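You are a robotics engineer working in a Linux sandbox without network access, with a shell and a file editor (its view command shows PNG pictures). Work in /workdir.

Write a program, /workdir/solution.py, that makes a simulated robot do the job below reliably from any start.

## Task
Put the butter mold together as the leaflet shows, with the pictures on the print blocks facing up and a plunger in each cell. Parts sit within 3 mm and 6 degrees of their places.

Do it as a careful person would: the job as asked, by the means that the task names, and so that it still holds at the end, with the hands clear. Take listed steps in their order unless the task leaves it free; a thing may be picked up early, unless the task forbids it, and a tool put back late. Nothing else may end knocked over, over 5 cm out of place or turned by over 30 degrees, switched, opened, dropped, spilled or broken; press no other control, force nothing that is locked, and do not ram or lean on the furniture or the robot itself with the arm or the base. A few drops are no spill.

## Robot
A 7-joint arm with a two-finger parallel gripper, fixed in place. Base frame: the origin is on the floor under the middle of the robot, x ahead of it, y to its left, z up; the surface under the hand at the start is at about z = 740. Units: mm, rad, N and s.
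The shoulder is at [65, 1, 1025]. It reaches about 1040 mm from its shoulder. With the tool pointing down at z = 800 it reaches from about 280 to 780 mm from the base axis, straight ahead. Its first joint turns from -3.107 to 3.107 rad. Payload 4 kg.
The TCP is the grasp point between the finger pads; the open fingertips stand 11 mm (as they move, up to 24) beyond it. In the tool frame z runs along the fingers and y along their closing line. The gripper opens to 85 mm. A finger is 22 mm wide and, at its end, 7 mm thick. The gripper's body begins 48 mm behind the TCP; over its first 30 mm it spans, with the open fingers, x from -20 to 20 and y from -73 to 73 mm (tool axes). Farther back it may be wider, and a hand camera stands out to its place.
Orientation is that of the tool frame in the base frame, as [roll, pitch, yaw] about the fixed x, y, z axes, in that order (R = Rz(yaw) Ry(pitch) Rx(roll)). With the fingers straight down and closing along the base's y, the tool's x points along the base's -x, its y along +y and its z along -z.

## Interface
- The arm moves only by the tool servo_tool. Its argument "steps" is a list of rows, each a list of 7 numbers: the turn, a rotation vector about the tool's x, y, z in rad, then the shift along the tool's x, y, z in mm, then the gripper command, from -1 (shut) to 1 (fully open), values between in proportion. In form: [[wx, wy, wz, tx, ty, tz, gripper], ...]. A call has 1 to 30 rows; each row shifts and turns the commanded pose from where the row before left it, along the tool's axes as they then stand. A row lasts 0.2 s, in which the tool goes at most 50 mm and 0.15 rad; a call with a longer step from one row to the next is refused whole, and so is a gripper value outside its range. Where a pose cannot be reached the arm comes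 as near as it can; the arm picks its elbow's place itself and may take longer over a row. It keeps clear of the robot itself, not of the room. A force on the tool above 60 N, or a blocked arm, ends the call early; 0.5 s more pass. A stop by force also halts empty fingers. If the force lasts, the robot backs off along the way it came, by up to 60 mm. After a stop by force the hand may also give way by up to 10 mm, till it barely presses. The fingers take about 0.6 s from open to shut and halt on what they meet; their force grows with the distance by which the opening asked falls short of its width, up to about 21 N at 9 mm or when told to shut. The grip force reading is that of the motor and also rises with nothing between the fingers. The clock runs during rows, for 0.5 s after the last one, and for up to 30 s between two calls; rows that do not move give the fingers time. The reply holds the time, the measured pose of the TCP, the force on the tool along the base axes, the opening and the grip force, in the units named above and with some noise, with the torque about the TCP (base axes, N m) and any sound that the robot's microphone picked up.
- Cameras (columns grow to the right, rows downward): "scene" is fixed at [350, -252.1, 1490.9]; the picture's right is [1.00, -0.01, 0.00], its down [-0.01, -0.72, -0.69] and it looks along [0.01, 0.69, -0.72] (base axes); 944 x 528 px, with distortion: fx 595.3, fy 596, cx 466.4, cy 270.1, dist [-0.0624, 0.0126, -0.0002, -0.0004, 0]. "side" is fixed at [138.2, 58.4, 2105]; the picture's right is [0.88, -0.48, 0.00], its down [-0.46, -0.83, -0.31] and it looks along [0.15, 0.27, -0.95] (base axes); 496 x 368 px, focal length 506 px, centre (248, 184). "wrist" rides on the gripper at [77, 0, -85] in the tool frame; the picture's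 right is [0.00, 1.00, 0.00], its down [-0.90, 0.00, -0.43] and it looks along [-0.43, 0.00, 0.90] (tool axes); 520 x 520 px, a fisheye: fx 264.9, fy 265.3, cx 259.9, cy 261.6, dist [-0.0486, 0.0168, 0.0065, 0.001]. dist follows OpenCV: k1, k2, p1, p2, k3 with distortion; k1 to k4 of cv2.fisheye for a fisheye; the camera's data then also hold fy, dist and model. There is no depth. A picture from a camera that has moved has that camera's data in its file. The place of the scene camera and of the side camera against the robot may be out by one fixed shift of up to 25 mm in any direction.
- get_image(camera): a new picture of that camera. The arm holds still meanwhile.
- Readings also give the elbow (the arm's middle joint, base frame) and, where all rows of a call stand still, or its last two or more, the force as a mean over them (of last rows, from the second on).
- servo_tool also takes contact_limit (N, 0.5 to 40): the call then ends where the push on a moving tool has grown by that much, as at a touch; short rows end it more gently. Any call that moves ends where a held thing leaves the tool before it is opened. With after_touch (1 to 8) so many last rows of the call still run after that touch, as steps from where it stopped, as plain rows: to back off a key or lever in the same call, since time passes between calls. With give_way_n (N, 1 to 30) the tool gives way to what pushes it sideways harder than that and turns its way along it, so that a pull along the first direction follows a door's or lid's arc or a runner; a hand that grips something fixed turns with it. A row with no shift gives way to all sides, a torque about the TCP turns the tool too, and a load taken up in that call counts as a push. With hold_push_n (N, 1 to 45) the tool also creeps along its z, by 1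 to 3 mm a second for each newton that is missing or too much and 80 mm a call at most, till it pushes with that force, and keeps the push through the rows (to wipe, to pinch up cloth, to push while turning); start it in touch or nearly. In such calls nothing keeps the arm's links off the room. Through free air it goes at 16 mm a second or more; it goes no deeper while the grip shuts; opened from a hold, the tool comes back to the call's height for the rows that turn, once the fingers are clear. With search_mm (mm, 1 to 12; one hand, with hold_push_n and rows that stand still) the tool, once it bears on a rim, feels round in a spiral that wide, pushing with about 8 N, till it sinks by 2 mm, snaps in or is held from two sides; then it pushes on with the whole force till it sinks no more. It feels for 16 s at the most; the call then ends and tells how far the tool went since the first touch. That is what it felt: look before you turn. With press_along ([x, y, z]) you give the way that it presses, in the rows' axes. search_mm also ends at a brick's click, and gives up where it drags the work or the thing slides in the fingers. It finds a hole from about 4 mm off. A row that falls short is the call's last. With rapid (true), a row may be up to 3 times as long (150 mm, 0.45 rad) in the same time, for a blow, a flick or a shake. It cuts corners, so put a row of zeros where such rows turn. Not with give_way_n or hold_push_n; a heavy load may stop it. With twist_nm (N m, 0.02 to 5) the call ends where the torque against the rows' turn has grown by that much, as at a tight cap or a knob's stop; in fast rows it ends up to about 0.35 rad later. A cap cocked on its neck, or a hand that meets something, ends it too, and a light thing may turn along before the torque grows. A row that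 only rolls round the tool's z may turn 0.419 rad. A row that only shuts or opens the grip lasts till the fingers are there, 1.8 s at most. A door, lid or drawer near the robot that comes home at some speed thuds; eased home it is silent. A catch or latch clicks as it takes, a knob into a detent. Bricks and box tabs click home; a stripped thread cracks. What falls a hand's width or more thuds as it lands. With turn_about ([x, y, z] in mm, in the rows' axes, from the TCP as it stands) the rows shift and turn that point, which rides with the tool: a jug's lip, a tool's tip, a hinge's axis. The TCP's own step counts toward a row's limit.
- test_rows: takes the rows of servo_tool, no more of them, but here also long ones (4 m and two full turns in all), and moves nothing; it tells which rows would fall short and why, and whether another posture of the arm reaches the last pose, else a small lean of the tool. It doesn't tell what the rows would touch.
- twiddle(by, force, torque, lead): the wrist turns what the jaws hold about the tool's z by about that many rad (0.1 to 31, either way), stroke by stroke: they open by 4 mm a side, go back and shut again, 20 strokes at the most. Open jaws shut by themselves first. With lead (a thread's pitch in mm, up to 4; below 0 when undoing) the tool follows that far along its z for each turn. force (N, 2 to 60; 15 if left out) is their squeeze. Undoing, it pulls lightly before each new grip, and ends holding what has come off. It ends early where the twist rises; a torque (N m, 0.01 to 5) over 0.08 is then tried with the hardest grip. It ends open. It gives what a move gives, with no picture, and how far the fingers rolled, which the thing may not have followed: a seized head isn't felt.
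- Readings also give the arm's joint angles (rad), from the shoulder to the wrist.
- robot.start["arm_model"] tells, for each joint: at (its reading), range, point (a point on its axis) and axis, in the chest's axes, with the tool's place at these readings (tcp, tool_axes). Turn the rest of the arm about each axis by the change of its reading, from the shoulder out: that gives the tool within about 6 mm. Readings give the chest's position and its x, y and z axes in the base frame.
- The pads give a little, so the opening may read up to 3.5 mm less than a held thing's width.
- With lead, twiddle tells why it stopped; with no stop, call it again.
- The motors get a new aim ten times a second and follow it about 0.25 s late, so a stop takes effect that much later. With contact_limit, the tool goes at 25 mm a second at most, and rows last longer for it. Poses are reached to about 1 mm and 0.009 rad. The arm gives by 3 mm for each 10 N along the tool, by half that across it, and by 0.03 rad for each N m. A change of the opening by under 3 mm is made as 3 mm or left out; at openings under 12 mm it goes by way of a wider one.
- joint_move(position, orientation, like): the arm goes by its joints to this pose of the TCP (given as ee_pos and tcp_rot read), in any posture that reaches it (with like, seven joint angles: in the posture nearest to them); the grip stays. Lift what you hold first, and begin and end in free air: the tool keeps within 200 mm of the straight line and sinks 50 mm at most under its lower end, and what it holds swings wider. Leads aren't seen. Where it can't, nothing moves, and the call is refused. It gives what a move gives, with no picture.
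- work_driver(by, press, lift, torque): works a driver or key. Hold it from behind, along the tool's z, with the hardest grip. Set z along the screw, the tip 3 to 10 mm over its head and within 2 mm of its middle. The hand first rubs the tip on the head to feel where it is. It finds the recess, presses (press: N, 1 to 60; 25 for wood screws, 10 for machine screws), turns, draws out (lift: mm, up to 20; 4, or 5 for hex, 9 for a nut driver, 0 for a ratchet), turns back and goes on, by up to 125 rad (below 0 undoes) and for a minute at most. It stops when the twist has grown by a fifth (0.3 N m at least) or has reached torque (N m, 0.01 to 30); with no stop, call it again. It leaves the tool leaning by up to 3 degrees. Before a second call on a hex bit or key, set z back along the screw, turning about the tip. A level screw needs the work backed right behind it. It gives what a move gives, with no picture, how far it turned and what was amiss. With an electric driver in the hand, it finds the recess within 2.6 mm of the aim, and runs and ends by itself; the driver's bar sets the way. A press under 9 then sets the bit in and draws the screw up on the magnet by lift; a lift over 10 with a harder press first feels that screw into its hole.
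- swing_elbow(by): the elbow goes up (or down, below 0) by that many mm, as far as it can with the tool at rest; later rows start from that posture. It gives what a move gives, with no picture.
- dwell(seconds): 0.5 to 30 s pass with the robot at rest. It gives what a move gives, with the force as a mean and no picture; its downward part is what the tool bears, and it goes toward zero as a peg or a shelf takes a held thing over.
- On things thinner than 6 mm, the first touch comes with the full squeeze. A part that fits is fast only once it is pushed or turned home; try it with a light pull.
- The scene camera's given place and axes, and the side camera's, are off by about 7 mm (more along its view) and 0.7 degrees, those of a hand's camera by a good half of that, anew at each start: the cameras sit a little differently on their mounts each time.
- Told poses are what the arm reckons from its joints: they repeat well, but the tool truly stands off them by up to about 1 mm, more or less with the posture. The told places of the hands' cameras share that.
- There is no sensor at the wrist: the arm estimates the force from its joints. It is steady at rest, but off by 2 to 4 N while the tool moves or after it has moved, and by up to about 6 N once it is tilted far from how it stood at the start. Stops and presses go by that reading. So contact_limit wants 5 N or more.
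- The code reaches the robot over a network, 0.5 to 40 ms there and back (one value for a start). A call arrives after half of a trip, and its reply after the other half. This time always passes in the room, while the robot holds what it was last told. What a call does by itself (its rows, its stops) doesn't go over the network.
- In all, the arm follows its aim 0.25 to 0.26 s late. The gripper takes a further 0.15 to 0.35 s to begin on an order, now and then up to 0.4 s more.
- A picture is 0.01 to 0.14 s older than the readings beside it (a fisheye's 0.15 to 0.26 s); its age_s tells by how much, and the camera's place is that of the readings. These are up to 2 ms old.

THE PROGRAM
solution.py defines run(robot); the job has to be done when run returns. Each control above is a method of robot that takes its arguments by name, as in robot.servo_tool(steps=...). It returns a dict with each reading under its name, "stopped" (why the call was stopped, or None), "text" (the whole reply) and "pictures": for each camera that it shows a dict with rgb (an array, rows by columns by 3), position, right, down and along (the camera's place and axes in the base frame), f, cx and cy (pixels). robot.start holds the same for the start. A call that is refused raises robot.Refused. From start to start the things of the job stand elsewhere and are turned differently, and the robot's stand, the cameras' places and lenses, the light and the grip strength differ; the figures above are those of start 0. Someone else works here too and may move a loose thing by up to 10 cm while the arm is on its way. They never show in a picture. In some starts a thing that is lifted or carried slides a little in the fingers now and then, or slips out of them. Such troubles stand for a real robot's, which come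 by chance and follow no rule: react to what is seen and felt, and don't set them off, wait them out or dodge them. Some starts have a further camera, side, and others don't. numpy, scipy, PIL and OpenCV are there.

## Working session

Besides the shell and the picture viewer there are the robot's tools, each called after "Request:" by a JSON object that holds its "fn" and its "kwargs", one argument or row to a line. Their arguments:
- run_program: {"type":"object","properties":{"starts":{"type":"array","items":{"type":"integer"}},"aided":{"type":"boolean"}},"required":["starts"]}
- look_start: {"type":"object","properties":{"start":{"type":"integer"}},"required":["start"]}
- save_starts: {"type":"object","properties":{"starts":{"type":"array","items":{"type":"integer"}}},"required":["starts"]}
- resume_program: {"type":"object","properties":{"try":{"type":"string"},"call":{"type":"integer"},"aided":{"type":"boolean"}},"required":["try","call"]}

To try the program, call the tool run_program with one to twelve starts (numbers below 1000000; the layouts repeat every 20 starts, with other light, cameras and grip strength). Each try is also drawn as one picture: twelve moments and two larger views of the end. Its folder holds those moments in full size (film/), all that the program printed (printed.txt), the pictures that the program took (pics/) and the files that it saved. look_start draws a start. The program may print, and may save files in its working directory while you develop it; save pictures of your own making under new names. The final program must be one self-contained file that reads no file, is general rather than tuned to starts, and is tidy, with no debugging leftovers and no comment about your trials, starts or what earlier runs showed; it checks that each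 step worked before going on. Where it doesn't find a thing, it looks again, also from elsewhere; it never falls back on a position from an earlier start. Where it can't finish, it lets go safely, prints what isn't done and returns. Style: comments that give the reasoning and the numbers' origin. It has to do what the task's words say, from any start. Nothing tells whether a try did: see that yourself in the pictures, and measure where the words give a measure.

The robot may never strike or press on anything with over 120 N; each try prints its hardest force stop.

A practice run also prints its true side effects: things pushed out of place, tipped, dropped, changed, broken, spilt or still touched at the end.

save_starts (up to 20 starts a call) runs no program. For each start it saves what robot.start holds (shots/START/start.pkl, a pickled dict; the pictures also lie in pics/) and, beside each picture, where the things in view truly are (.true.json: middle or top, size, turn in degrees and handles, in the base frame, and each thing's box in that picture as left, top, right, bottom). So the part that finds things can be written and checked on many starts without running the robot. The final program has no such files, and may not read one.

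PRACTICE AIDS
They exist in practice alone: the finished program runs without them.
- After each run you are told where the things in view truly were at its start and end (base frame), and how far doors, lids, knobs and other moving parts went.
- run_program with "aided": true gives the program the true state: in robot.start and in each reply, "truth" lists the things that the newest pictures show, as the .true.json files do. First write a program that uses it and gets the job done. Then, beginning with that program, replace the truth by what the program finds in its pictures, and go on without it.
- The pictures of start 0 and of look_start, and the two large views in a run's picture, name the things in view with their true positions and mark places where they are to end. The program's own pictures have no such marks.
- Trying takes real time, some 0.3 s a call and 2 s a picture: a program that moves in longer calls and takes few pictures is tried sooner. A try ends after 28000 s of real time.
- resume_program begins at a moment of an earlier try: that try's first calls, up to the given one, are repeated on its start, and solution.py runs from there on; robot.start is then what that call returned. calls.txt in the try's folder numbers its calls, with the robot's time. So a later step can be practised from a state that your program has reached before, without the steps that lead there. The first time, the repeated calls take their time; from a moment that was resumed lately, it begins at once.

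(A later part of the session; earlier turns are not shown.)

```bash
cd /workdir; cat src/30_arm.py src/40_bench.py
```

```text
# ---------------------------------------------------------------- the arm

class Arm:
    """Moves the tool to poses in the base frame and keeps the newest readings."""

    def __init__(self, robot):
        self.robot = robot
        self.read(robot.start)
        self.aim = self.pose
        self.grip = 1.0
        model = robot.start["arm_model"]
        points = np.array(model["point"]) + robot.start["chest position"]
        self.shoulder = np.array([points[0, 0], points[0, 1], points[1, 2]])
        self.upper = np.linalg.norm(points[3] - points[1])
        self.fore = np.linalg.norm(points[5] - points[3])
        self.hand = np.linalg.norm(np.array(model["tcp"]) - model["point"][5])

    def read(self, reply):
        self.reply = reply
        self.pose = frame(reply["ee_pos"], Rotation.from_euler("xyz", reply["tcp_rot"]).as_matrix())
        self.width = reply["gripper_width"]

    def bearing(self, p):
        return np.arctan2(p[1] - self.shoulder[1], p[0] - self.shoulder[0])

    def joints(self, T):
        """The joint angles for T with the elbow straight up, or None beyond the reach."""
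        wrist = T[:3, 3] - self.hand * T[:3, 2]
        way = wrist - self.shoulder
        far = np.linalg.norm(way)
        bend = (far ** 2 - self.upper ** 2 - self.fore ** 2) / (2 * self.upper * self.fore)
        if abs(bend) > 1:
            return None
        q1, q4 = self.bearing(wrist), np.arccos(bend)
        q2 = np.arccos(way[2] / far) - np.arctan2(self.fore * np.sin(q4), self.upper + self.fore * bend)
        M = (turn((0, 0, q1)) @ turn((0, q2 + q4, 0))).T @ T[:3, :3]
        q5, q6 = np.arctan2(M[1, 2], M[0, 2]), np.arccos(np.clip(M[2, 2], -1, 1))
        q7 = wrap(np.pi - np.arctan2(M[2, 1], -M[2, 0]))
        return np.array([q1, q2, 0, q4, -q5, q6, q7])

    def reaches(self, T, easy=False):
        """Within reach, and clear of the stretched elbow, the straight wrist and the wrist's stop.

        The wrist also keeps away from the first joint's axis, near which the shoulder can flip over.
        easy allows a little more, for poses that the arm only passes.
        """
        q, more = self.joints(T), 0.08 * easy
        return (q is not None and 0.45 - more < q[3] < 2.4 and 0.2 - more < q[5] < 1.95
                and abs(q[4]) < 1.3 + more and abs(q[6]) < 2.85 + more
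                and np.linalg.norm((T[:3, 3] - self.hand * T[:3, 2] - self.shoulder)[:2]) > 240 * (1 - more))

    def wrist(self, T):
        """The hand's heading against the arm's bearing."""
        return wrap(np.arctan2(T[0, 1], -T[1, 1]) - self.bearing(T[:3, 3]))

    def path(self, start, goal, speed=1.0):
        """Poses a row apart along a straight line, eased at both ends.

        The wrist turns the way round that does not cross its stop, which lies where the
        camera points at the robot.
        """
        swing = self.wrist(goal) - self.wrist(start) + wrap(self.bearing(goal[:3, 3]) - self.bearing(start[:3, 3]))
        lean = rotvec_of((turn((0, 0, swing)) @ start[:3, :3]).T @ goal[:3, :3])
        shift = goal[:3, 3] - start[:3, 3]
        # The easing peaks at 1.5 times the mean step; a row takes 50 mm and 0.15 rad at most.
        rows = max(np.linalg.norm(shift) / 32, (abs(swing) + np.linalg.norm(lean)) / 0.095)
        s = np.linspace(0, 1, int(rows / speed) + 2)[1:]
        return [frame(start[:3, 3] + u * shift, turn((0, 0, u * swing)) @ start[:3, :3] @ turn(u * lean))
                for u in s * s * (3 - 2 * s)]

    def follow(self, poses, **options):
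        """Runs through the poses, one a row. Returns why it stopped early, or None."""
        for done in range(0, len(poses), 30):
            rows, start = [], self.aim
            for T in poses[done:done + 30]:
                step = inverse(self.aim) @ T
                rows.append([float(v) for v in (*rotvec_of(step[:3, :3]), *step[:3, 3], self.grip)])
                self.aim = T
            self.read(self.robot.servo_tool(steps=rows, **options))
            stop = self.reply["stopped"]
            if stop and "row's line" in stop:
                line = (self.aim - start)[:3, 3]
                share = (self.pose - start)[:3, 3] @ line / max(line @ line, 1e-9)
                self.aim = stepped(start, share * parts_of(inverse(start) @ self.aim))
                return stop
            if stop or np.linalg.norm((self.pose - self.aim)[:3, 3]) > 5:
                self.aim = self.pose
                return stop or "fell short"
        return None

    def move(self, *goals, speed=1.0):
        """Goes through the goals and rests for two rows, so that a picture shows the end pose."""
        poses = [self.aim]
        for goal in goals:
            poses += self.path(poses[-1], goal, speed)
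        stop = self.follow(poses[1:] + poses[-1:] * 2)
        # The motors land within 0.6 mm and 0.0055 rad of their aim; any more means that the aim has drifted.
        shift, swing = (self.pose - self.aim)[:3, 3], rotvec_of(self.pose[:3, :3] @ self.aim[:3, :3].T)
        self.aim = frame(self.aim[:3, 3] + shift - np.clip(shift, -0.6, 0.6),
                         turn(swing - np.clip(swing, -0.0055, 0.0055)) @ self.aim[:3, :3])
        return stop

    def press(self, goal, limit):
        """Goes slowly straight to goal, or until the push has grown by limit. Returns why it stopped, or None."""
        rows = int(np.linalg.norm(goal[:3, 3] - self.aim[:3, 3]) / 3) + 1
        step = parts_of(inverse(self.aim) @ goal)
        poses = [stepped(self.aim, step * u) for u in np.linspace(0, 1, rows + 1)[1:]]
        return self.follow(poses + poses[-1:], contact_limit=limit)

    def rub(self, offsets, push):
        """Pushes down with a steady force while going through these sideways offsets (30 at most)."""
        down = [float(v) for v in -self.aim[2, :3]]
        self.follow([shifted(self.aim, offset) for offset in offsets], hold_push_n=push, press_along=down)
        # The aim has crept along, and lies 0.3 mm deeper than the tool for each newton.
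        self.aim = shifted(self.aim, (self.pose[2, 3] - 0.3 * push - self.aim[2, 3]) * UP)

    def set_opening(self, width):
        grip = float(np.clip(width / 42.5 - 1, -1, 1))
        if grip != self.grip:
            self.grip = grip
            self.follow([self.aim])

    def raise_elbow(self):
        """The elbow drifts aside as the hand turns. Returns whether the arm is back in the posture that plans count on."""
        if abs(self.reply["joint angles"][2]) > 0.4:
            self.read(self.robot.swing_elbow(by=300))
        planned = self.joints(self.pose)
        return planned is None or np.abs(planned - self.reply["joint angles"]).max() < 1.5

    def unfold(self, T):
        """Goes to T by the joints, into the posture with the elbow up; along a straight line if that is refused."""
        try:
            self.read(self.robot.joint_move(
                position=[float(v) for v in T[:3, 3]],
                orientation=[float(v) for v in Rotation.from_matrix(T[:3, :3]).as_euler("xyz")],
                like=[float(v) for v in self.joints(T)]))
            self.aim = self.pose if self.reply["stopped"] else T
        except self.robot.Refused:
            self.move(T)


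# ---------------------------------------------------------------- what stands on the table

class Bench:
    """What is known of the things on the table, and how they are found in views."""

    def __init__(self, table):
        self.table, self.colour = table, None
        self.base = self.leaflet = self.not_bare = None
        self.trays, self.holders, self.parts, self.failures = [], [], [], []

    def screens(self, but=()):
        """The things that can hide others from the camera."""
        return [thing for thing in [self.leaflet, self.base] + self.parts if thing and thing not in but]

    def obstacles(self, but=()):
        things = [Thing(TABLE, frame((0, 0, self.table))), self.base] + self.trays + self.holders + self.parts
        if self.leaflet:
            things.append(Thing(SHEET_ROOM, self.leaflet.T))
        return [thing for thing in things if thing and thing not in but]

    def loose(self, kind):
        return [part for part in self.parts if part.kind is kind and part.seat is None]

    def seated(self, kind):
        return {part.seat: part for part in self.parts if part.kind is kind and part.seat is not None}

    def free_seats(self, kind):
        return [index for index in range(len(kind.seats)) if index not in self.seated(kind)]

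    def lay_out(self, views, centre, height, half, step, stuff):
        return Map(views, np.array([centre[0], centre[1], self.table + height]), half, step, stuff, self.colour)

    def learn_colour(self, views, centre):
        """The table's colour is the middle one of the greys in the work area."""
        line = np.linspace(-200, 200, 21)
        points = np.array([(centre[0] + x, centre[1] + y, self.table) for x in line for y in line])
        colours = np.concatenate([view.sample(view.project(points)[None])[0][view.shows(points)] for view in views])
        spread = np.ptp(np.log(colours + 4), axis=1)
        self.colour = np.median(colours[spread <= max(0.25, np.quantile(spread, 0.4))], axis=0)

    def spot_base(self, views, centre):
        """The base's rough pose, or None. Its slots score over 0.6 and nothing else scores 0.5."""
        found = self.lay_out(views, centre, 24, 450, 3, "marble").matches(BASE, 24, np.arange(0, np.pi, 0.05), 1)
        return found[0][1] if found and found[0][0] > 0.5 else None

    def find_leaflet(self, views, centre, bearing):
        yaws = bearing - np.pi / 2 + np.arange(-1, 1, 0.035)
        fits = [fit(SHEET, T @ frame((0, 0, 3), turn((-SHEET_LEAN, 0, 0))), views, [self.base],
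                    (8, 5, 1, 0.01, 0.003, 0.03), spreads=(6, 4, 3, 2, 1.5, 1))
                for _, T in self.lay_out(views, centre, 0, 500, 3, "paper").matches(SHEET_FOOT, 1, yaws, 3)]
        T, agreed = max(fits, key=lambda f: f[1], default=(None, 0))
        if agreed > 0.6:
            self.leaflet = Thing(SHEET, T)
        return agreed > 0.6

    def find_trays(self, views, centre):
        """Each tray is the rectangle round the largest patch of its colour."""
        self.trays = []
        for stuff in ("green tray", "red tray"):
            laid = self.lay_out(views, centre, 8, 750, 4, stuff)
            mask = cv2.morphologyEx((laid.like > 0.4).astype(np.uint8), cv2.MORPH_OPEN, np.ones((2, 2)))
            count, labels, sizes, _ = cv2.connectedComponentsWithStats(cv2.dilate(mask, np.ones((9, 9))))
            if count > 1:
                patch = (labels == 1 + sizes[1:, cv2.CC_STAT_AREA].argmax()) & (mask > 0)
                middle, size, degrees = cv2.minAreaRect(laid.points[patch][:, :2].astype(np.float32))
                if min(size) > 100:
                    self.trays.append(Thing(tray_shape(*size), flat(*middle, self.table, np.radians(degrees))))
        return len(self.trays) == 2

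    def find_bare_table(self, views, centre):
        """Keeps the points that aren't sure to be bare table: those of another colour, or beyond trays and leaflet."""
        laid = self.lay_out(views, centre, 0, 600, 5, "table")
        corners = np.vstack([apply(thing.T, thing.shape.points) for thing in self.trays + [self.leaflet]])
        within = np.zeros(laid.like.shape, np.uint8)
        cv2.fillConvexPoly(within, cv2.convexHull(((corners - laid.points[0, 0])[:, :2] / laid.step).astype(np.int32)), 1)
        self.not_bare = cKDTree(laid.points[(laid.like < 0.7) | (within == 0)][:, :2])

    def floors_under(self, footprints):
        """For each row of points, the height of the tray or bare table under them all with 15 mm to spare, or 0."""
        floors = self.table * (self.not_bare.query(footprints)[0].min(1) > 15)
        for tray in self.trays:
            local = (footprints - tray.T[:2, 3]) @ tray.T[:2, :2]
            floors[(np.abs(local) < tray.shape.half - 23).all((1, 2))] = self.table + TRAY_FLOOR
        return floors

    def failures_near(self, tool):
        """How often a grip with the hand in about this pose has failed."""
        steps = [parts_of(inverse(T) @ tool) for T in self.failures]
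        return sum(np.linalg.norm(step[:3]) < 20 and np.linalg.norm(step[3:]) < 0.35 for step in steps)

    def note_holders(self):
        self.holders = [Thing(BOARD_HOLDER if part.kind is BOARDS else DIVIDER_HOLDER, part.T)
                        for part in self.loose(BOARDS) + self.loose(DIVIDERS) if part.T[2, 3] > self.table + 2]

    def missing(self, kind):
        return len(kind.seats) - sum(part.kind is kind for part in self.parts)

    def find_parts(self, views, centre, half):
        """Adds the missing parts that these views show."""
        # A plunger's foot passes for a block, but no block for a plunger: so plungers go first.
        for kind in (BOARDS, PLUNGERS, BLOCKS, DIVIDERS, CLAMPS):
            if not self.missing(kind):
                continue
            laid = self.lay_out(views, centre, kind.level + TRAY_FLOOR - 1, half, 2, kind.stuff)
            yaws = np.arange(0, min(kind.period, np.pi), min(0.11, 5 / kind.shape.half.max()))
            for score, T in laid.matches(kind.shape, kind.level, yaws, 14):
                if self.missing(kind) and score > 0.3:
                    self.try_part(kind, T, views)

    def try_part(self, kind, T, views):
        """Keeps a match as a part if it is not in another thing's place and all its edges are there."""
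        shape, others = kind.shape, self.screens()
        if self.gap_of(shape, shifted(T, 9 * UP)) < -3:
            return
        fits = []
        for flip in np.arange(0, kind.period, np.pi):
            rough = snap(shape, stepped(T, (0, 0, 0, 0, 0, flip)), views, others, level_ranges(shape, 3))
            fits.append(fit(shape, rough, views, others, (3, 3, 3, 0.03, 0.03, 0.05)))
        T, _ = max(fits, key=lambda f: f[1])
        print("   try", kind.name, T[:3, 3], round(evidence(shape, T, views, others), 2)) if VERBOSE else 0  #DBG
        if evidence(shape, T, views, others) > 0.6 and -2.5 < T[2, 3] - self.table < TRAY_FLOOR + 3.5:
            self.add(kind, T, views)

    def settle(self, shape, T, views, others):
        """The pose exactly level on the tray or table, if the views bear that out as well as T; or else T."""
        on_tray = any((np.abs(apply(inverse(tray.T), T[:3, 3])[:2]) < tray.shape.half).all() for tray in self.trays)
        floor = self.table + TRAY_FLOOR * on_tray
        if abs(T[2, 3] - floor) < 6 and tilt_of(T) < 0.1:
            # Far parts are seen from one side only, so their height is unsure along the sight line.
            sight = T[:3, 3] - np.mean([view.eye for view in views], axis=0)
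            level = flat(*(T[:3, 3] + sight * (floor - T[2, 3]) / sight[2]), yaw_of(T))
            level, agreed = fit(shape, level, views, others, (3, 3, 1e-9, 1e-9, 1e-9, 0.05))
            if agreed > agreement(shape, T, views, others) - 0.04:
                return level
        return T

    def seat_of(self, kind, T):
        """The seat that a part at T sits in, or None.

        The walls round a seat hold a part that is down in it to about a millimetre, and one that rests on
        them stands 5 mm higher. So the height decides, and the limits sideways only allow for the measuring.
        """
        for (index, seat), turned in itertools.product(enumerate(kind.seats), kind.turns):
            miss = inverse(self.base.T @ seat @ turned) @ T
            sunk = (apply(miss, kind.shape.skin) - kind.shape.skin)[:, 2]
            middle = kind.shape.bounds[0].mean(0)
            if (np.abs(sunk).max() < 2.8 and np.linalg.norm(apply(miss, middle) - middle) < 4
                    and np.linalg.norm(parts_of(miss)[3:]) < 0.1):
                return index
        return None

    def doubt_seats(self):
        for part in self.parts:
            part.checked = False

    def unchecked(self):
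        """The first kind of which a part was put in since the mold was last looked over, or None."""
        return next((kind for kind in STEPS if not all(part.checked for part in self.seated(kind).values())), None)

    def check_seats(self, views):
        """Drops the parts that are not seen in their seats after all, and returns them.

        A seated part shows over 60 % of its edges and an empty seat under 50 %. Too little is seen
        of a block between two dividers to tell, but it can't leave its cell.
        """
        lost = []
        for part in [part for part in self.parts if part.seat is not None]:
            others = self.screens(but=[part])
            T = snap(part.shape, part.T, views, others, (1.5, 1.5, 0, 0, 0, 0.05 * (part.kind is PLUNGERS)))
            T, _ = fit(part.shape, T, views, others, (1, 1, 1, 0.02, 0.02, 0.03))
            hits, total = support(part.shape, T, views, others)
            print("   check", part.kind.name, part.seat, parts_of(inverse(part.T) @ T) * MR, hits, total, self.seat_of(part.kind, T))  #DBG
            part.checked = True
            if total > 100 and (hits < 0.52 * total or self.seat_of(part.kind, T) is None):
                lost.append(part)
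        self.parts = [part for part in self.parts if part not in lost]
        return lost

    def forget_moved(self, views, centre):
        """Drops the loose parts round a place that are no longer seen where they were."""
        for part in [part for part in self.parts if part.seat is None]:
            if np.linalg.norm((part.T[:3, 3] - centre)[:2]) < 200 + part.shape.half.max():
                others = self.screens(but=[part])
                T, _ = fit(part.shape, part.T, views, others, (2, 2, 1, 0.02, 0.02, 0.03))
                hits, total = support(part.shape, T, views, others)
                if hits > 0.7 * total + 30:
                    part.T = self.settle(part.shape, T, views, others)
                elif hits < 0.62 * total - 50:
                    print("   forget", part.kind.name, part.T[:3, 3], hits, total)  #DBG
                    self.parts.remove(part)

    def hull(self, views, centre):
        laid = self.lay_out(views, centre, 0, 450, 5, "table")
        labels, _ = ndimage.label(laid.like > 0.7)
        top = np.vstack([laid.points[labels == 1 + np.bincount(labels.ravel(), minlength=2)[1:].argmax()]]
                        + [apply(tray.T, tray.shape.points) for tray in self.trays])
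        # The tallest thing to be found is a plunger that stands on the dividers, 160 mm.
        return Hull(views, np.r_[centre[:2] - 220, self.table + 1], (440, 440, 165),
                    self.parts + self.holders + [self.leaflet], [self.obstacles()[0], self.base] + self.trays,
                    ConvexHull(top[:, :2]), self.colour)

    def find_fallen(self, views, centre):
        """Adds the missing parts that these views show, however they lie."""
        while any(self.missing(kind) for kind in STEPS):
            hull, others = self.hull(views, centre), self.screens()
            found = []
            for kind in filter(self.missing, STEPS):
                for T in self.guesses(kind, hull, views):
                    T, _ = fit(kind.shape, T, views, others, (4, 4, 4, 0.15, 0.15, 0.15), spreads=(5, 4, 3, 2.5, 2, 1.5, 1))
                    print("      cand", kind.name, T[:3, 3], T[2, :3], support(kind.shape, T, views, others), round(evidence(kind.shape, T, views, others), 2), round(self.gap_of(kind.shape, T), 1)) if VERBOSE else 0  #DBG
                    if self.gap_of(kind.shape, T) > -9:
                        found.append((evidence(kind.shape, T, views, others), kind, T))
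            sure, kind, T = max(found, key=lambda f: f[0], default=(0, None, None))
            if sure < 0.6:
                return
            self.add(kind, T, views)
            print("   fallen", kind.name, self.parts[-1].T[:3, 3], self.parts[-1].T[2, :3], round(sure, 2), self.parts[-1].level, self.parts[-1].seat)  #DBG

    def guesses(self, kind, hull, views):
        """Rough poses for a missing part: where it fits the hull, and in its free seats, where wood all round hides it from the hull."""
        for lump in hull.lumps:
            for T in hull.matches(kind.shape, lump, 2 if kind is BOARDS else 6):
                # The hull is too coarse to show a board's grooves and notches.
                yield from [T] + [BOARD.flipped(T, axis) for axis in range(3) if kind is BOARDS]
        for index in self.free_seats(kind):
            T = shifted(self.seat_pose(kind, index), kind.entry / 2 * UP)
            yield snap(kind.shape, T, views, self.screens(), (1, 1, kind.entry / 2 + 1, 0, 0, 0))

    def gap_of(self, shape, T):
        return min(Thing(shape, T).gap(other) for other in self.obstacles())

    def add(self, kind, T, views):
        """Takes note of a part that was seen at T."""
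        shape, others = kind.shape, self.screens()
        if kind is BLOCKS:
            # The picture darkens a third of its side's middle, the grain next to none of the other's.
            shares = [ink(shape, pose, views, others) for pose in (T, shape.flipped(T, 0))]
            print("   ink", shares) if VERBOSE else 0  #DBG
            top, bottom = (0.12 if share is None else share for share in shares)
            T = T if top >= bottom else shape.flipped(T, 0)
        part = Part(kind, T)
        part.T = self.settle(shape, part.T, views, others)
        part.seat = self.seat_of(kind, part.T)
        part.checked = part.seat is not None
        self.parts.append(part)

    def lift_needed(self, part):
        """How far the part has to rise to be clear of all else, or None if something lies on it."""
        others = self.obstacles(but=[part])
        for height in range(10, 120, 10):
            gap = min(Thing(part.shape, shifted(part.T, height * UP)).gap(other) for other in others)
            if gap < -4:
                return None
            if gap > 5 and height >= 20:
                return height
        return None

    def move_mold(self, T):
        """Takes the base to be at T, and the parts in it along with it."""
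        for part in self.parts:
            if part.seat is not None:
                part.T = T @ inverse(self.base.T) @ part.T
        self.base.T = T

    def align(self, views, load=()):
        """Measures base and boards in these views, so that the arm's small errors there drop out.

        Returns whether the mold is where it was.
        """
        counts = np.zeros(2)
        for thing, doubt in [(self.base, 0.7)] + [(board, 0.4) for board in self.seated(BOARDS).values()]:
            others = self.screens(but=[thing]) + list(load)
            T, agreed = fit(thing.shape, thing.T, views, others, (doubt, doubt, 0.01, 1e-4, 1e-4, doubt / 200))
            counts += support(thing.shape, T, views, others)
            print("   " + thing.shape.name, parts_of(inverse(thing.T) @ T) * MR, round(agreed, 2), counts)  #DBG
            if agreed > 0.5 and thing is self.base:
                self.move_mold(T)
            elif agreed > 0.5:
                thing.T = T
        return counts[0] >= 0.5 * counts[1]

    def find_mold(self, views):
        """Follows the mold if it has been moved."""
        was = self.base.T
        if not self.align(views):
            laid = self.lay_out(views, was[:3, 3], 24, 300, 3, "marble")
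            for _, T in laid.matches(BASE, 24, yaw_of(was) + np.arange(-0.8, 0.8, 0.03), 4):
                self.move_mold(T)
                self.move_mold(snap(BASE, T, views, self.screens(but=[self.base]), level_ranges(BASE, 5)))
                if self.align(views):
                    return
            self.move_mold(was)

    def seat_pose(self, kind, index):
        """Where the part belongs. Each has under a millimetre of play, so it goes by the parts that guide it."""
        seat, boards = kind.seats[index], self.seated(BOARDS)
        if kind in (BLOCKS, BOARDS) or len(boards) < 2:
            return self.base.T @ seat
        back = inverse(self.base.T)
        right, left = (apply(back @ boards[i].T, (s * seat[0, 3], 0, 0)) for i, s in enumerate((1, -1)))
        across = left - right
        return self.base.T @ flat(*((left + right) / 2)[:2], seat[2, 3], np.arctan2(-across[0], across[1]))
```

```bash
cd /workdir; cat src/50_plan.py
```

```text
# ---------------------------------------------------------------- planning

def first(answers):
    return next(filter(None, answers), None)


def clearance(tool, opening, obstacles, load=None):
    """How near the hand, and the load (a thing posed in the tool's frame), come to the obstacles."""
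    bodies = [Thing(hand_shape(int(round(opening))), tool)] + ([Thing(load.shape, tool @ load.T)] if load else [])
    return min(body.gap(obstacle) for body in bodies for obstacle in obstacles)


# The fingers open this much wider than the part to take it and to let it go.
PICK_ROOM, RELEASE_ROOM = 12, 7
# A part waits this far over its entry while the hand looks, and that much higher for the look before.
HOVER, LOOK_STEP = 10, 22


def strain(arm, tool):
    """How awkward the arm's posture is, or None where it can't take it."""
    if not arm.reaches(tool):
        return None
    q = arm.joints(tool)
    lean = np.arccos(min(-tool[2, 2], 1))
    lean = 0.5 * lean + 2 * max(lean - 0.8, 0) ** 2 + 0.1 * (tool[2, 0] < -0.1)
    return lean + max(0.7 - q[3], 0) + 2 * max(0.45 - q[5], 0) + max(abs(q[6]) - 2.4, 0) + max(abs(q[4]) - 0.8, 0)


def tightness(arm, grip, T, room, rise, obstacles):
    """The cost of how near the hand comes to things at the part's pose T, or None where that is not safe.

    The open hand comes or goes along its own axis, and the shut one straight up or down by rise.
    """
    hold = T @ grip.tool
    if clearance(hold, grip.width + room, obstacles) < 1.2:
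        return None
    back = grip.drawn_back(T)
    if not (arm.reaches(back) and arm.reaches(shifted(hold, (rise + 15) * UP))):
        return None
    poses = [(shifted(hold, u * (back - hold)[:3, 3]), grip.width + room) for u in (0, 0.25, 0.6, 1)]
    poses += [(shifted(hold, u * rise * UP), grip.width) for u in (0, 0.4, 1)]
    least = 25.0
    for pose, opening in poses:
        least = min(least, clearance(pose, opening, obstacles))
        if least < 1.2:
            return None
    return 0.15 * max(2.5 - least, 0)


class Goal:
    """A pose to put a part in: a seat, with its index and the part's turn in it, or else a free spot."""

    def __init__(self, T, seat=None, turned=None, cost=0.0):
        self.T, self.seat, self.turned, self.cost = T, seat, turned, cost


def transfers(arm, bench, part, approaches, goals):
    """Yields the ways to take the part to one of the goals as (cost, part, grip, goal), the best first.

    The hand holds the part in the same way at both ends. The goals have to share their tilt.
    """
    obstacles = bench.obstacles(but=[part])

    def firmest(approach):
        """The first of its grips that there is room for, with the cost of taking the part so."""
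        ends = [(part.T, bench.table), (goals[0].T, apply(goals[0].T, part.shape.skin)[:, 2].min())]
        corners = np.array([corner for b in hand_boxes(approach.width) for corner in itertools.product(*b.T)])
        for grip in approach.grips:
            if all(apply(T @ grip.tool, corners)[:, 2].min() > floor + 1.2 for T, floor in ends):
                cost = tightness(arm, grip, part.T, PICK_ROOM, 20, obstacles)
                if cost is not None and grip.fits:
                    return grip, cost + grip.cost + bench.failures_near(part.T @ grip.tool)
        return None, None

    # The cheap tests come first, and each further one can only raise a choice's cost.
    choices, order, picks = [], itertools.count(), {}
    for approach in approaches if goals else []:
        start = part.T @ approach.tool
        to_take = strain(arm, start) if max(start[2, 2], (goals[0].T @ approach.tool)[2, 2]) < -0.25 else None
        for goal in goals if to_take is not None else []:
            end = goal.T @ approach.tool
            to_put = strain(arm, end)
            if to_put is not None:
                cost = goal.cost + to_take + to_put + 0.03 * abs(arm.wrist(end) - arm.wrist(start))
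                heapq.heappush(choices, (cost, next(order), "pick", approach, goal))
    while choices:
        cost, _, test, hold, goal = heapq.heappop(choices)
        if test == "pick":
            if hold not in picks:
                picks[hold] = firmest(hold)
            (hold, more), test = picks[hold], "put"
        elif test == "put":
            rise = HOVER + (0 if goal.seat is None else part.kind.entry)
            more, test = tightness(arm, hold, goal.T, RELEASE_ROOM, rise, obstacles), None
        else:
            yield cost, part, hold, goal
            continue
        if more is not None:
            heapq.heappush(choices, (cost + more, next(order), test, hold, goal))


def free_spots(arm, bench, part, rest):
    """Goals where the part, turned by rest from upright, can be set down: for each yaw the nearest few at an easy reach."""
    shape = part.shape
    middle = shape.bounds[0].mean(0)
    outline = apply(frame(R=rest), shape.skin - middle)
    others = [thing for thing in bench.obstacles(but=[part])[1:] if thing not in bench.trays]
    taken = cKDTree(np.vstack([apply(thing.T, thing.shape.skin)[:, :2] for thing in others]))
    line = np.arange(-500, 500, 20)
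    spots = bench.base.T[:2, 3] + np.array(list(itertools.product(line, line)))
    costs = (np.abs(np.linalg.norm(spots - arm.shoulder[:2], axis=1) - 520) / 400
             + np.linalg.norm(spots - part.middle[:2], axis=1) / 1000
             + np.maximum(90 - taken.query(spots)[0], 0) / 200)
    spots, costs = spots[np.argsort(costs)[:1200]], np.sort(costs)
    goals = []
    for yaw in ALL_ROUND:
        footprints = spots[:, None] + apply(flat(0, 0, 0, yaw), outline[::len(outline) // 30])[:, :2]
        floors, found = bench.floors_under(footprints), []
        for i in np.nonzero((floors > 0) & (taken.query(footprints)[0].min(1) > 20))[0]:
            if len(found) < 4 and all(np.linalg.norm(spots[i] - spots[j]) > 70 for j in found):
                T = flat(*spots[i], floors[i] - outline[:, 2].min(), yaw) @ frame(-rest @ middle, rest)
                if min(Thing(shape, T).gap(other) for other in others) > 15:
                    found.append(i)
                    goals.append(Goal(T, cost=costs[i]))
    return goals


def seat_goals(bench, part):
    """Goals for the part's free seats, but for those that a loose part lies in the way of."""
    kind = part.kind
    loose = [other for other in bench.parts if other.seat is None and other is not part]
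    goals = []
    for index in bench.free_seats(kind):
        seat = bench.seat_pose(kind, index)
        if all(Thing(kind.shape, shifted(seat, h * UP)).gap(other) > 0 for other in loose for h in range(0, kind.entry + 20, 10)):
            goals += [Goal(seat @ turned, index, turned) for turned in kind.turns]
    return goals


def has_routes(arm, bench, part, grip, goal):
    """Whether the empty hand gets to the part, and the full one to the goal."""
    rise = HOVER + LOOK_STEP + (0 if goal.seat is None else part.kind.entry)
    lifted, over = (shifted(T @ grip.tool, h * UP) for T, h in ((part.T, bench.lift_needed(part) or 30), (goal.T, rise)))
    return (plan_route(arm, arm.aim, grip.drawn_back(part.T), grip.width + PICK_ROOM, bench.obstacles())
            and plan_route(arm, lifted, over, grip.width, bench.obstacles(but=[part]), Thing(part.shape, inverse(grip.tool))))


def plan_seating(arm, bench, parts):
    """The best (part, grip, goal) that puts one of the parts into a seat, or None."""
    ways = heapq.merge(*(transfers(arm, bench, part, part.kind.grips, seat_goals(bench, part)) for part in parts),
                       key=lambda way: way[0])
    return next((way[1:] for way in itertools.islice(ways, 8) if has_routes(arm, bench, *way[1:])), None)


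def plan_relay(arm, bench, part, stages, leads_on):
    """The best (part, grip, goal) that sets the part down in a rest of one of these stages, or None.

    leads_on(stage) is asked with the part at the goal, and says whether that is of any use.
    """
    kind = part.kind
    for stage in stages:
        ways = heapq.merge(*(transfers(arm, bench, part, kind.grips + kind.approaches, free_spots(arm, bench, part, rest))
                             for rest in kind.rests[stage]), key=lambda way: way[0])
        tried = []
        for _, _, grip, goal in ways:
            # A goal that is turned much like one that failed would most likely fail too.
            if not any(np.linalg.norm(parts_of(inverse(T) @ goal.T)[3:]) < 0.5 for T in tried):
                tried.append(goal.T)
                if has_routes(arm, bench, part, grip, goal) and supposing(part, goal.T, lambda: leads_on(stage)):
                    return part, grip, goal
            if len(tried) == 8:
                break
    return None


def supposing(part, T, question):
    """The answer to a question with the part at T."""
    was, part.T = part.T, Part(part.kind, T).T
    answer = question()
    part.T = was
    return answer


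def plan_step(arm, bench, part, stages=None):
    """The first of the handlings that get the part into a seat, each in a rest nearer to upright; or None."""
    stages = len(part.kind.rests) if stages is None else stages
    return (plan_seating(arm, bench, [part])
            or plan_relay(arm, bench, part, range(stages), lambda stage: plan_step(arm, bench, part, stage)))


def plan_drag(arm, bench, part):
    """The shut hand's pose on a flat part, and a shift that brings the part nearer and into the open; or None."""
    obstacles = bench.obstacles(but=[part])
    points = apply(part.T, part.shape.skin)
    top = np.r_[apply(part.T, part.shape.boxes[0].mean(0))[:2], points[:, 2].max()]
    if np.ptp(points[:, 2]) > 25:
        return None
    bearing = arm.bearing(top)
    shifts = []
    for angle, far in itertools.product(ALL_ROUND, (40, 70, 100)):
        shift = far * np.array([np.cos(angle), np.sin(angle), 0])
        way = [Thing(part.shape, shifted(part.T, u * shift + 2 * UP)) for u in np.linspace(0.2, 1, 5)]
        if np.cos(angle - bearing) < 0.2 and all(step.gap(obstacle) > 1 for step in way for obstacle in obstacles):
            room = min(way[-1].gap(thing, 80) for thing in bench.screens(but=[part]))
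            shifts.append((max(np.linalg.norm((top + shift - arm.shoulder)[:2]), 650) - room + 0.1 * far, shift))
    corners = np.array([(x, y, fingertip(0)) for x in (-11, 11) for y in (-7, 7)])
    tools = []
    for lean, aside, heading in itertools.product((0, 0.25, 0.5, 0.75), (0, -0.5, 0.5), ALL_ROUND):
        tilt = turn(lean * np.array([np.sin(bearing + aside), -np.cos(bearing + aside), 0]))
        R = tilt @ hand_pose(top, heading)[:3, :3]
        lowest = min(corners @ R.T, key=lambda corner: corner[2]) if lean else R @ corners.mean(0)
        tools.append(frame(top - lowest, R))
    tools = sorted((tool for tool in tools if arm.reaches(tool)), key=lambda tool: strain(arm, tool))
    for (_, shift), tool in itertools.product(sorted(shifts, key=lambda s: s[0])[:6], tools):
        poses = [shifted(tool, u * shift + h * UP) for u, h in ((0, 0), (0, 25), (0.5, 0), (1, 0), (1, 25))]
        if all(arm.reaches(T) and clearance(T, 0, obstacles) > 5 for T in poses):
            return tool, shift
    return None


def plan_route(arm, start, goal, opening, obstacles, load=None):
    """Waypoints from start to goal, or None.

    A held part may slide down by as much as it reaches between the fingers, and still has to pass
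    over everything. Only at the end of the arm's reach will less room do.
    """
    held = min(fingertip(opening) - apply(load.T, load.shape.skin)[:, 2].min(), 28) if load else 0
    return first(lowest_route(arm, start, goal, opening, obstacles, load, sag) for sag in sorted({held, held / 2, 0})[::-1])


def lowest_route(arm, start, goal, opening, obstacles, load, sag):
    """The lowest route on which hand and load would be safe even if they hung lower by sag, or None.

    The hand rises, crosses and comes down. Where the leaflet or the reach is in the way of that,
    it first draws back towards the robot.
    """
    def drawn_back(T, by):
        bearing = arm.bearing(T[:3, 3])
        return shifted(T, -by * np.array([np.cos(bearing), np.sin(bearing), 0]))

    def safe(a, b, margin):
        poses = arm.path(a, b, speed=0.5)
        poses = poses[len(poses) // 2:] + poses[:len(poses) // 2]
        sags = {0} if np.allclose(a[:2], b[:2]) else {0, sag}
        return (all(arm.reaches(T, easy=True) for T in poses)
                and all(clearance(shifted(T, -down * UP), opening, obstacles, load) >= margin
                        for down in sorted(sags)[::-1] for T in poses))

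    rooms = [min(clearance(T, opening, obstacles, load) - 1, 9) for T in (start, goal)]
    if safe(start, goal, 15):
        return [goal]
    lowest = max(start[2, 3], goal[2, 3])
    tries = itertools.product((0, 15, 30, 50, 75, 110, 160, 230), *[(0, 50, 110, 190)] * 2)
    checked = {}
    for lift, *backs in sorted(tries, key=lambda t: t[0] + 0.4 * (t[1] + t[2])):
        legs = []
        for end, (T, back) in enumerate(zip((start, goal), backs)):
            top = shifted(T, (lowest + lift - T[2, 3]) * UP)
            if (end, lift, back) not in checked:
                far = drawn_back(top, back)
                ways = [[top, far], [far]] + [[shifted(T, h * UP), far] for h in (25, 60)] if back else [[top]]
                checked[end, lift, back] = next(
                    (way for way in ways if all(safe(a, b, rooms[end]) for a, b in zip([T] + way, way))), None)
            legs.append(checked[end, lift, back])
        if legs[0] and legs[1] and safe(legs[0][-1], legs[1][-1], 9):
            return legs[0] + legs[1][::-1] + [goal]
    return None
```

```bash
cd /workdir; sed -n 1,260p src/60_job.py
```

```text
# ---------------------------------------------------------------- the job

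TABLE_HEIGHT = 740.0
NUDGES = [(0, 0), (0, 0), (0.8, 0), (-0.8, 0), (0, 0.7), (0, -0.7), (1.5, 0.5), (-1.5, -0.5), (0.5, -1.3), (-0.5, 1.3)]


class Unfinished(Exception):
    """The job can't go on."""


class Hitch(Exception):
    """A step went wrong, and the things round a place have to be looked at anew."""

    def __init__(self, what, where):
        super().__init__(what)
        self.where = np.array(where)


class Job:
    def __init__(self, robot):
        self.robot, self.arm = robot, Arm(robot)
        self.bench = Bench(TABLE_HEIGHT)
        self.mount = MOUNT
        # The part between the fingers, its grip, and its pose in the tool frame.
        self.held = self.grip = self.in_hand = None

    # ---- moving and looking

    def look(self):
        picture = self.robot.get_image(camera="wrist")["pictures"]["wrist"]
        return View(picture, self.arm.pose @ self.mount, self.arm.pose, self.arm.width)

    def move(self, *goals, speed=1.0):
        stop = self.arm.move(*goals, speed=speed)
        self.check_hold()
        if stop:
            print("   move stop:", stop, self.arm.reply["joint angles"])  #DBG
            raise Hitch("the arm was held up", self.arm.pose[:3, 3])

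    def rise(self, by):
        self.move(shifted(self.arm.aim, by * UP), speed=0.5)

    def travel(self, goal):
        load = Thing(self.held.shape, self.in_hand) if self.held else None
        route = plan_route(self.arm, self.arm.aim, goal, self.arm.width, self.bench.obstacles(), load)
        if route is None:
            raise Hitch("there is no safe way for the hand", goal[:3, 3])
        self.move(*route)

    def withdraw(self):
        """Takes the empty hand up to a high pose, if there is a safe way. Returns that pose."""
        arm = self.arm
        high = self.high_pose(arm.bearing(arm.pose[:3, 3]))
        arm.move(*plan_route(arm, arm.aim, high, arm.width, self.bench.obstacles()) or [])
        return high

    def straighten(self):
        """Brings the empty arm into the posture with the elbow up; if need be by its joints, over the leaflet's top."""
        if not self.arm.raise_elbow():
            high = self.withdraw()
            if self.arm.pose[2, 3] > high[2, 3] - 20:
                self.arm.unfold(high)

    def check_hold(self):
        if self.held and (not self.grip.keeps(self.arm.width) or "left the tool" in (self.arm.reply["stopped"] or "")):
            part, self.held = self.held, None
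            self.bench.doubt_seats()
            raise Hitch("a %s slipped out" % part.kind.name, (self.arm.pose @ self.in_hand)[:3, 3])

    def look_at(self, target, height, swing=0.0, lean=0.0, back=0.0):
        """A view with the TCP this high over the table and back from the target, the camera turned by swing.

        The hand stays nearer to the robot, or higher, where reach or room ask for it.
        """
        bearing = self.arm.bearing(target)
        outward, heading = (np.array([np.cos(a), np.sin(a), 0]) for a in (bearing, bearing + swing))
        obstacles = self.bench.obstacles()
        for higher, nearer in sorted(itertools.product(range(0, 200, 30), range(-195, 400, 15)),
                                     key=lambda step: step[0] + abs(step[1])):
            p = np.r_[target[:2], self.bench.table + height + higher] - back * heading - nearer * outward
            T = hand_pose(p, self.arm.bearing(p) + swing, lean)
            if self.arm.reaches(T) and clearance(T, self.arm.width, obstacles) > 20:
                self.travel(T)
                return self.look()
        raise Hitch("there is no place to look from", target)

    # ---- finding things

    def overview(self, bearing):
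        """Three views from above the leaflet's top (270 mm), which together show a metre of the table."""
        views = []
        for b in bearing + np.array([0, -0.45, 0.45]):
            self.travel(self.high_pose(b))
            views.append(self.look())
        return views

    def high_pose(self, bearing):
        p = self.arm.shoulder + 430 * np.array([np.cos(bearing), np.sin(bearing), 0])
        return hand_pose((p[0], p[1], self.bench.table + 350), bearing, 0.35)

    def find_bench(self):
        """Finds base, leaflet and trays, and the wrist camera's true mount."""
        arm, bench = self.arm, self.bench
        # The scene camera is aimed at the work, so the search begins where its axis meets the table.
        scene = self.robot.start["pictures"]["scene"]
        eye, along = np.array(scene["position"]), np.array(scene["along"])
        ahead = arm.bearing(eye + along * (bench.table - eye[2]) / along[2])
        arm.move(shifted(arm.pose, max(bench.table + 350 - arm.pose[2, 3], 0) * UP))
        arm.unfold(self.high_pose(ahead))
        for bearing in ahead + np.array([0, 0.3, -0.3, 0.7, -0.7]):
            views = self.overview(bearing)
            centre = arm.shoulder + 560 * np.array([np.cos(bearing), np.sin(bearing), 0])
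            bench.learn_colour(views, centre)
            T = bench.spot_base(views, centre)
            if T is None:
                continue
            bench.base = Thing(BASE, T)
            if not bench.find_leaflet(views, T[:3, 3], arm.bearing(T[:3, 3])):
                continue
            # Turns and leans of the hand tell the mount's error apart from the base's place.
            close = [self.look_at(T[:3, 3], *pose) for pose in (
                (160, -2.6, 0, 40), (150, -1.3, -0.25, 80), (140, -1.3, 0.45, -20), (100, 0.4, 0, 20),
                (140, 1.3, 0.45, -20), (160, 2.6, 0, 40), (200, 0, 0, 40))]
            self.mount, bench.base.T = calibrate(BASE, T, views + close)
            bench.table = bench.base.T[2, 3]
            print("base", bench.base.T[:3, 3], np.degrees(yaw_of(bench.base.T)), "mount", self.mount[:3, 3] - MOUNT[:3, 3], np.array([agreement(BASE, bench.base.T, [view], ()) for view in close]))  #DBG
            if (min(agreement(BASE, bench.base.T, [view], ()) for view in close) > 0.7
                    and bench.find_leaflet(views + close[-1:], T[:3, 3], arm.bearing(T[:3, 3]))
                    and bench.find_trays(views, T[:3, 3])):
                bench.find_bare_table(views, T[:3, 3])
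                return
        raise Unfinished("the base, the leaflet or a tray was not found")

    def find_all_parts(self):
        bench = self.bench
        for tray in bench.trays:
            views = [self.look_at(tray.T[:3, 3], *pose) for pose in (
                (220, 0, 0.25, 60), (210, 1.4), (210, 0, 0, 90), (210, -1.4))]
            bench.find_parts(views, tray.T[:3, 3], 330)
        bench.note_holders()
        print("missing", [bench.missing(kind) for kind in STEPS])  #DBG

    def look_round(self, centre):
        """Slanting views of a place from all sides, and one from above."""
        return [self.look_at(centre, *pose) for pose in (
            (150, -1.3, 0.45, 170), (150, -0.9, -0.15, -20), (150, 0, 0, -20), (160, 0, 0, 80),
            (150, 0, 0.45, 190), (150, 0.9, -0.15, -20), (150, 1.3, 0.45, 170))]

    def search(self, where):
        """Finds out what became of the parts round a place, and looks elsewhere for any that are still missing."""
        arm, bench = self.arm, self.bench
        arm.set_opening(85)
        self.straighten()
        places = [thing.T[:3, 3] for thing in [bench.base] + bench.trays]
        places.sort(key=lambda place: np.linalg.norm(place - where))
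        beyond = [arm.shoulder + 1.35 * (place - arm.shoulder) for place in places]
        for centre in [where] + places + beyond:
            self.explore(self.look_round(centre), centre)
            print("   missing", [bench.missing(kind) for kind in STEPS], "call", len(REC.log))  #DBG
            if not any(bench.missing(kind) for kind in STEPS):
                return

    def explore(self, views, centre):
        self.bench.find_mold(views)
        self.bench.forget_moved(views, centre)
        self.bench.find_fallen(views, centre)
        self.bench.find_parts(views, centre, 250)

    def inspect(self):
        """Looks the mold over from four sides. Parts that don't sit in their seats count as loose again."""
        bench = self.bench
        self.arm.set_opening(85)
        views = [self.look_at(bench.base.T[:3, 3], *pose) for pose in (
            (170, -1.4, 0, 10), (170, 0, 0, 0), (160, 0, 0.3, 150), (170, 1.4, 0, 10))]
        if not bench.align(views):
            raise Hitch("the mold has moved", bench.base.T[:3, 3])
        for part in bench.check_seats(views):
            raise Hitch("a %s is not in its seat" % part.kind.name, part.middle)

    # ---- taking and letting go

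    def refit(self, part, views):
        """Measures a part anew. Returns whether it is still about where it was."""
        others = self.bench.screens(but=[part])
        if part.level:
            T = snap(part.shape, part.T, views, others, level_ranges(part.shape, 4))
            T, agreed = fit(part.shape, T, views, others, (3, 3, 0.15, 1e-9, 1e-9, 0.05))
        else:
            T, agreed = fit(part.shape, part.T, views, others, (0.7, 0.7, 0.7, 0.01, 0.01, 0.01))
        print("   refit", parts_of(inverse(part.T) @ T) * MR, round(agreed, 2))  #DBG
        if agreed > 0.5:
            part.T = T
        return agreed > 0.5

    def take(self, part, grip):
        arm = self.arm
        self.straighten()
        arm.set_opening(min(grip.width + PICK_ROOM, (arm.grip + 1) * 42.5))
        self.travel(grip.drawn_back(part.T))
        arm.set_opening(grip.width + PICK_ROOM)
        above = self.look()
        if not self.refit(part, [above]):
            raise Hitch("a %s is not where it was" % part.kind.name, part.middle)
        self.move(part.T @ grip.tool @ frame((0, 0, -20)))
        arm.press(part.T @ grip.tool, 8)
        if np.linalg.norm((part.T @ grip.tool - arm.pose)[:3, 3]) < 3 and self.refit(part, [above, self.look()]):
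            if np.linalg.norm((part.T @ grip.tool - arm.pose)[:3, 3]) > 1:
                arm.press(part.T @ grip.tool, 8)
            # The pads square the part up across the closing line; along them it stays as it stood.
            offset = parts_of(inverse(arm.pose @ inverse(grip.tool) @ grip.pads) @ part.T @ grip.pads)
            arm.set_opening(0)
            print("   offset", offset * MR, "width", arm.width, arm.reply["grip_force"], arm.reply["force"])  #DBG
            if grip.keeps(arm.width):
                self.held, self.grip = part, grip
                offset *= (1, 0, 1, 0, 1, grip.on_peg)
                self.in_hand = stepped(inverse(grip.tool) @ grip.pads, offset) @ inverse(grip.pads)
                self.bench.parts.remove(part)
                self.rise(self.bench.lift_needed(part) or 30)
                return
            arm.set_opening(grip.width + PICK_ROOM)
        self.move(grip.drawn_back(part.T))
        raise Hitch("a %s could not be gripped" % part.kind.name, part.middle)

    def let_go(self, T):
        """Releases the part, which stands at T, and draws the hand back. Returns the part."""
        part, self.held = Part(self.held.kind, T), None
        self.bench.parts.append(part)
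        self.arm.set_opening(self.arm.width + RELEASE_ROOM)
        back = self.grip.drawn_back(T) - T @ self.grip.tool
        self.move(shifted(self.arm.aim, back[:3, 3]), speed=0.5)
        return part

    def hover(self, T, height, knocked):
        """Brings the held part over T and measures how it sits in the hand. Returns the view from there."""
        goal = shifted(T @ inverse(self.in_hand), height * UP)
        if np.linalg.norm((goal - self.arm.aim)[:2, 3]) > 15 or np.linalg.norm(parts_of(inverse(goal) @ self.arm.aim)[3:]) > 0.3:
            self.travel(shifted(goal, LOOK_STEP * UP))
        else:
            self.move(shifted(self.arm.aim, max(goal[2, 3] - self.arm.aim[2, 3], 0) * UP), shifted(goal, LOOK_STEP * UP))
        higher = self.look()
        # The part may have slid down since it was taken, so the hand feels its way.
        self.arm.press(goal, 8)
        self.move()
        view = self.look()
        self.measure_in_hand(view.shared_with(higher), knocked)
        return view

    def measure_in_hand(self, view, knocked):
        """The part can sink and swivel between the pads, and roll about its peg, but not move across them.

        One picture tells a shift along the sight line poorly, so the part is taken to sit as
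        before unless a slide, or else any such move, is clearly borne out.
        """
        shape, others = self.held.shape, self.bench.screens()
        before = view.tool @ self.in_hand
        pads = before @ self.grip.pads
        pivot = stepped(self.grip.pads, (0, 0, 0, 0, np.arctan2(pads[2, 0], pads[2, 2]), 0))
        roll = 0.13 * self.grip.on_peg
```

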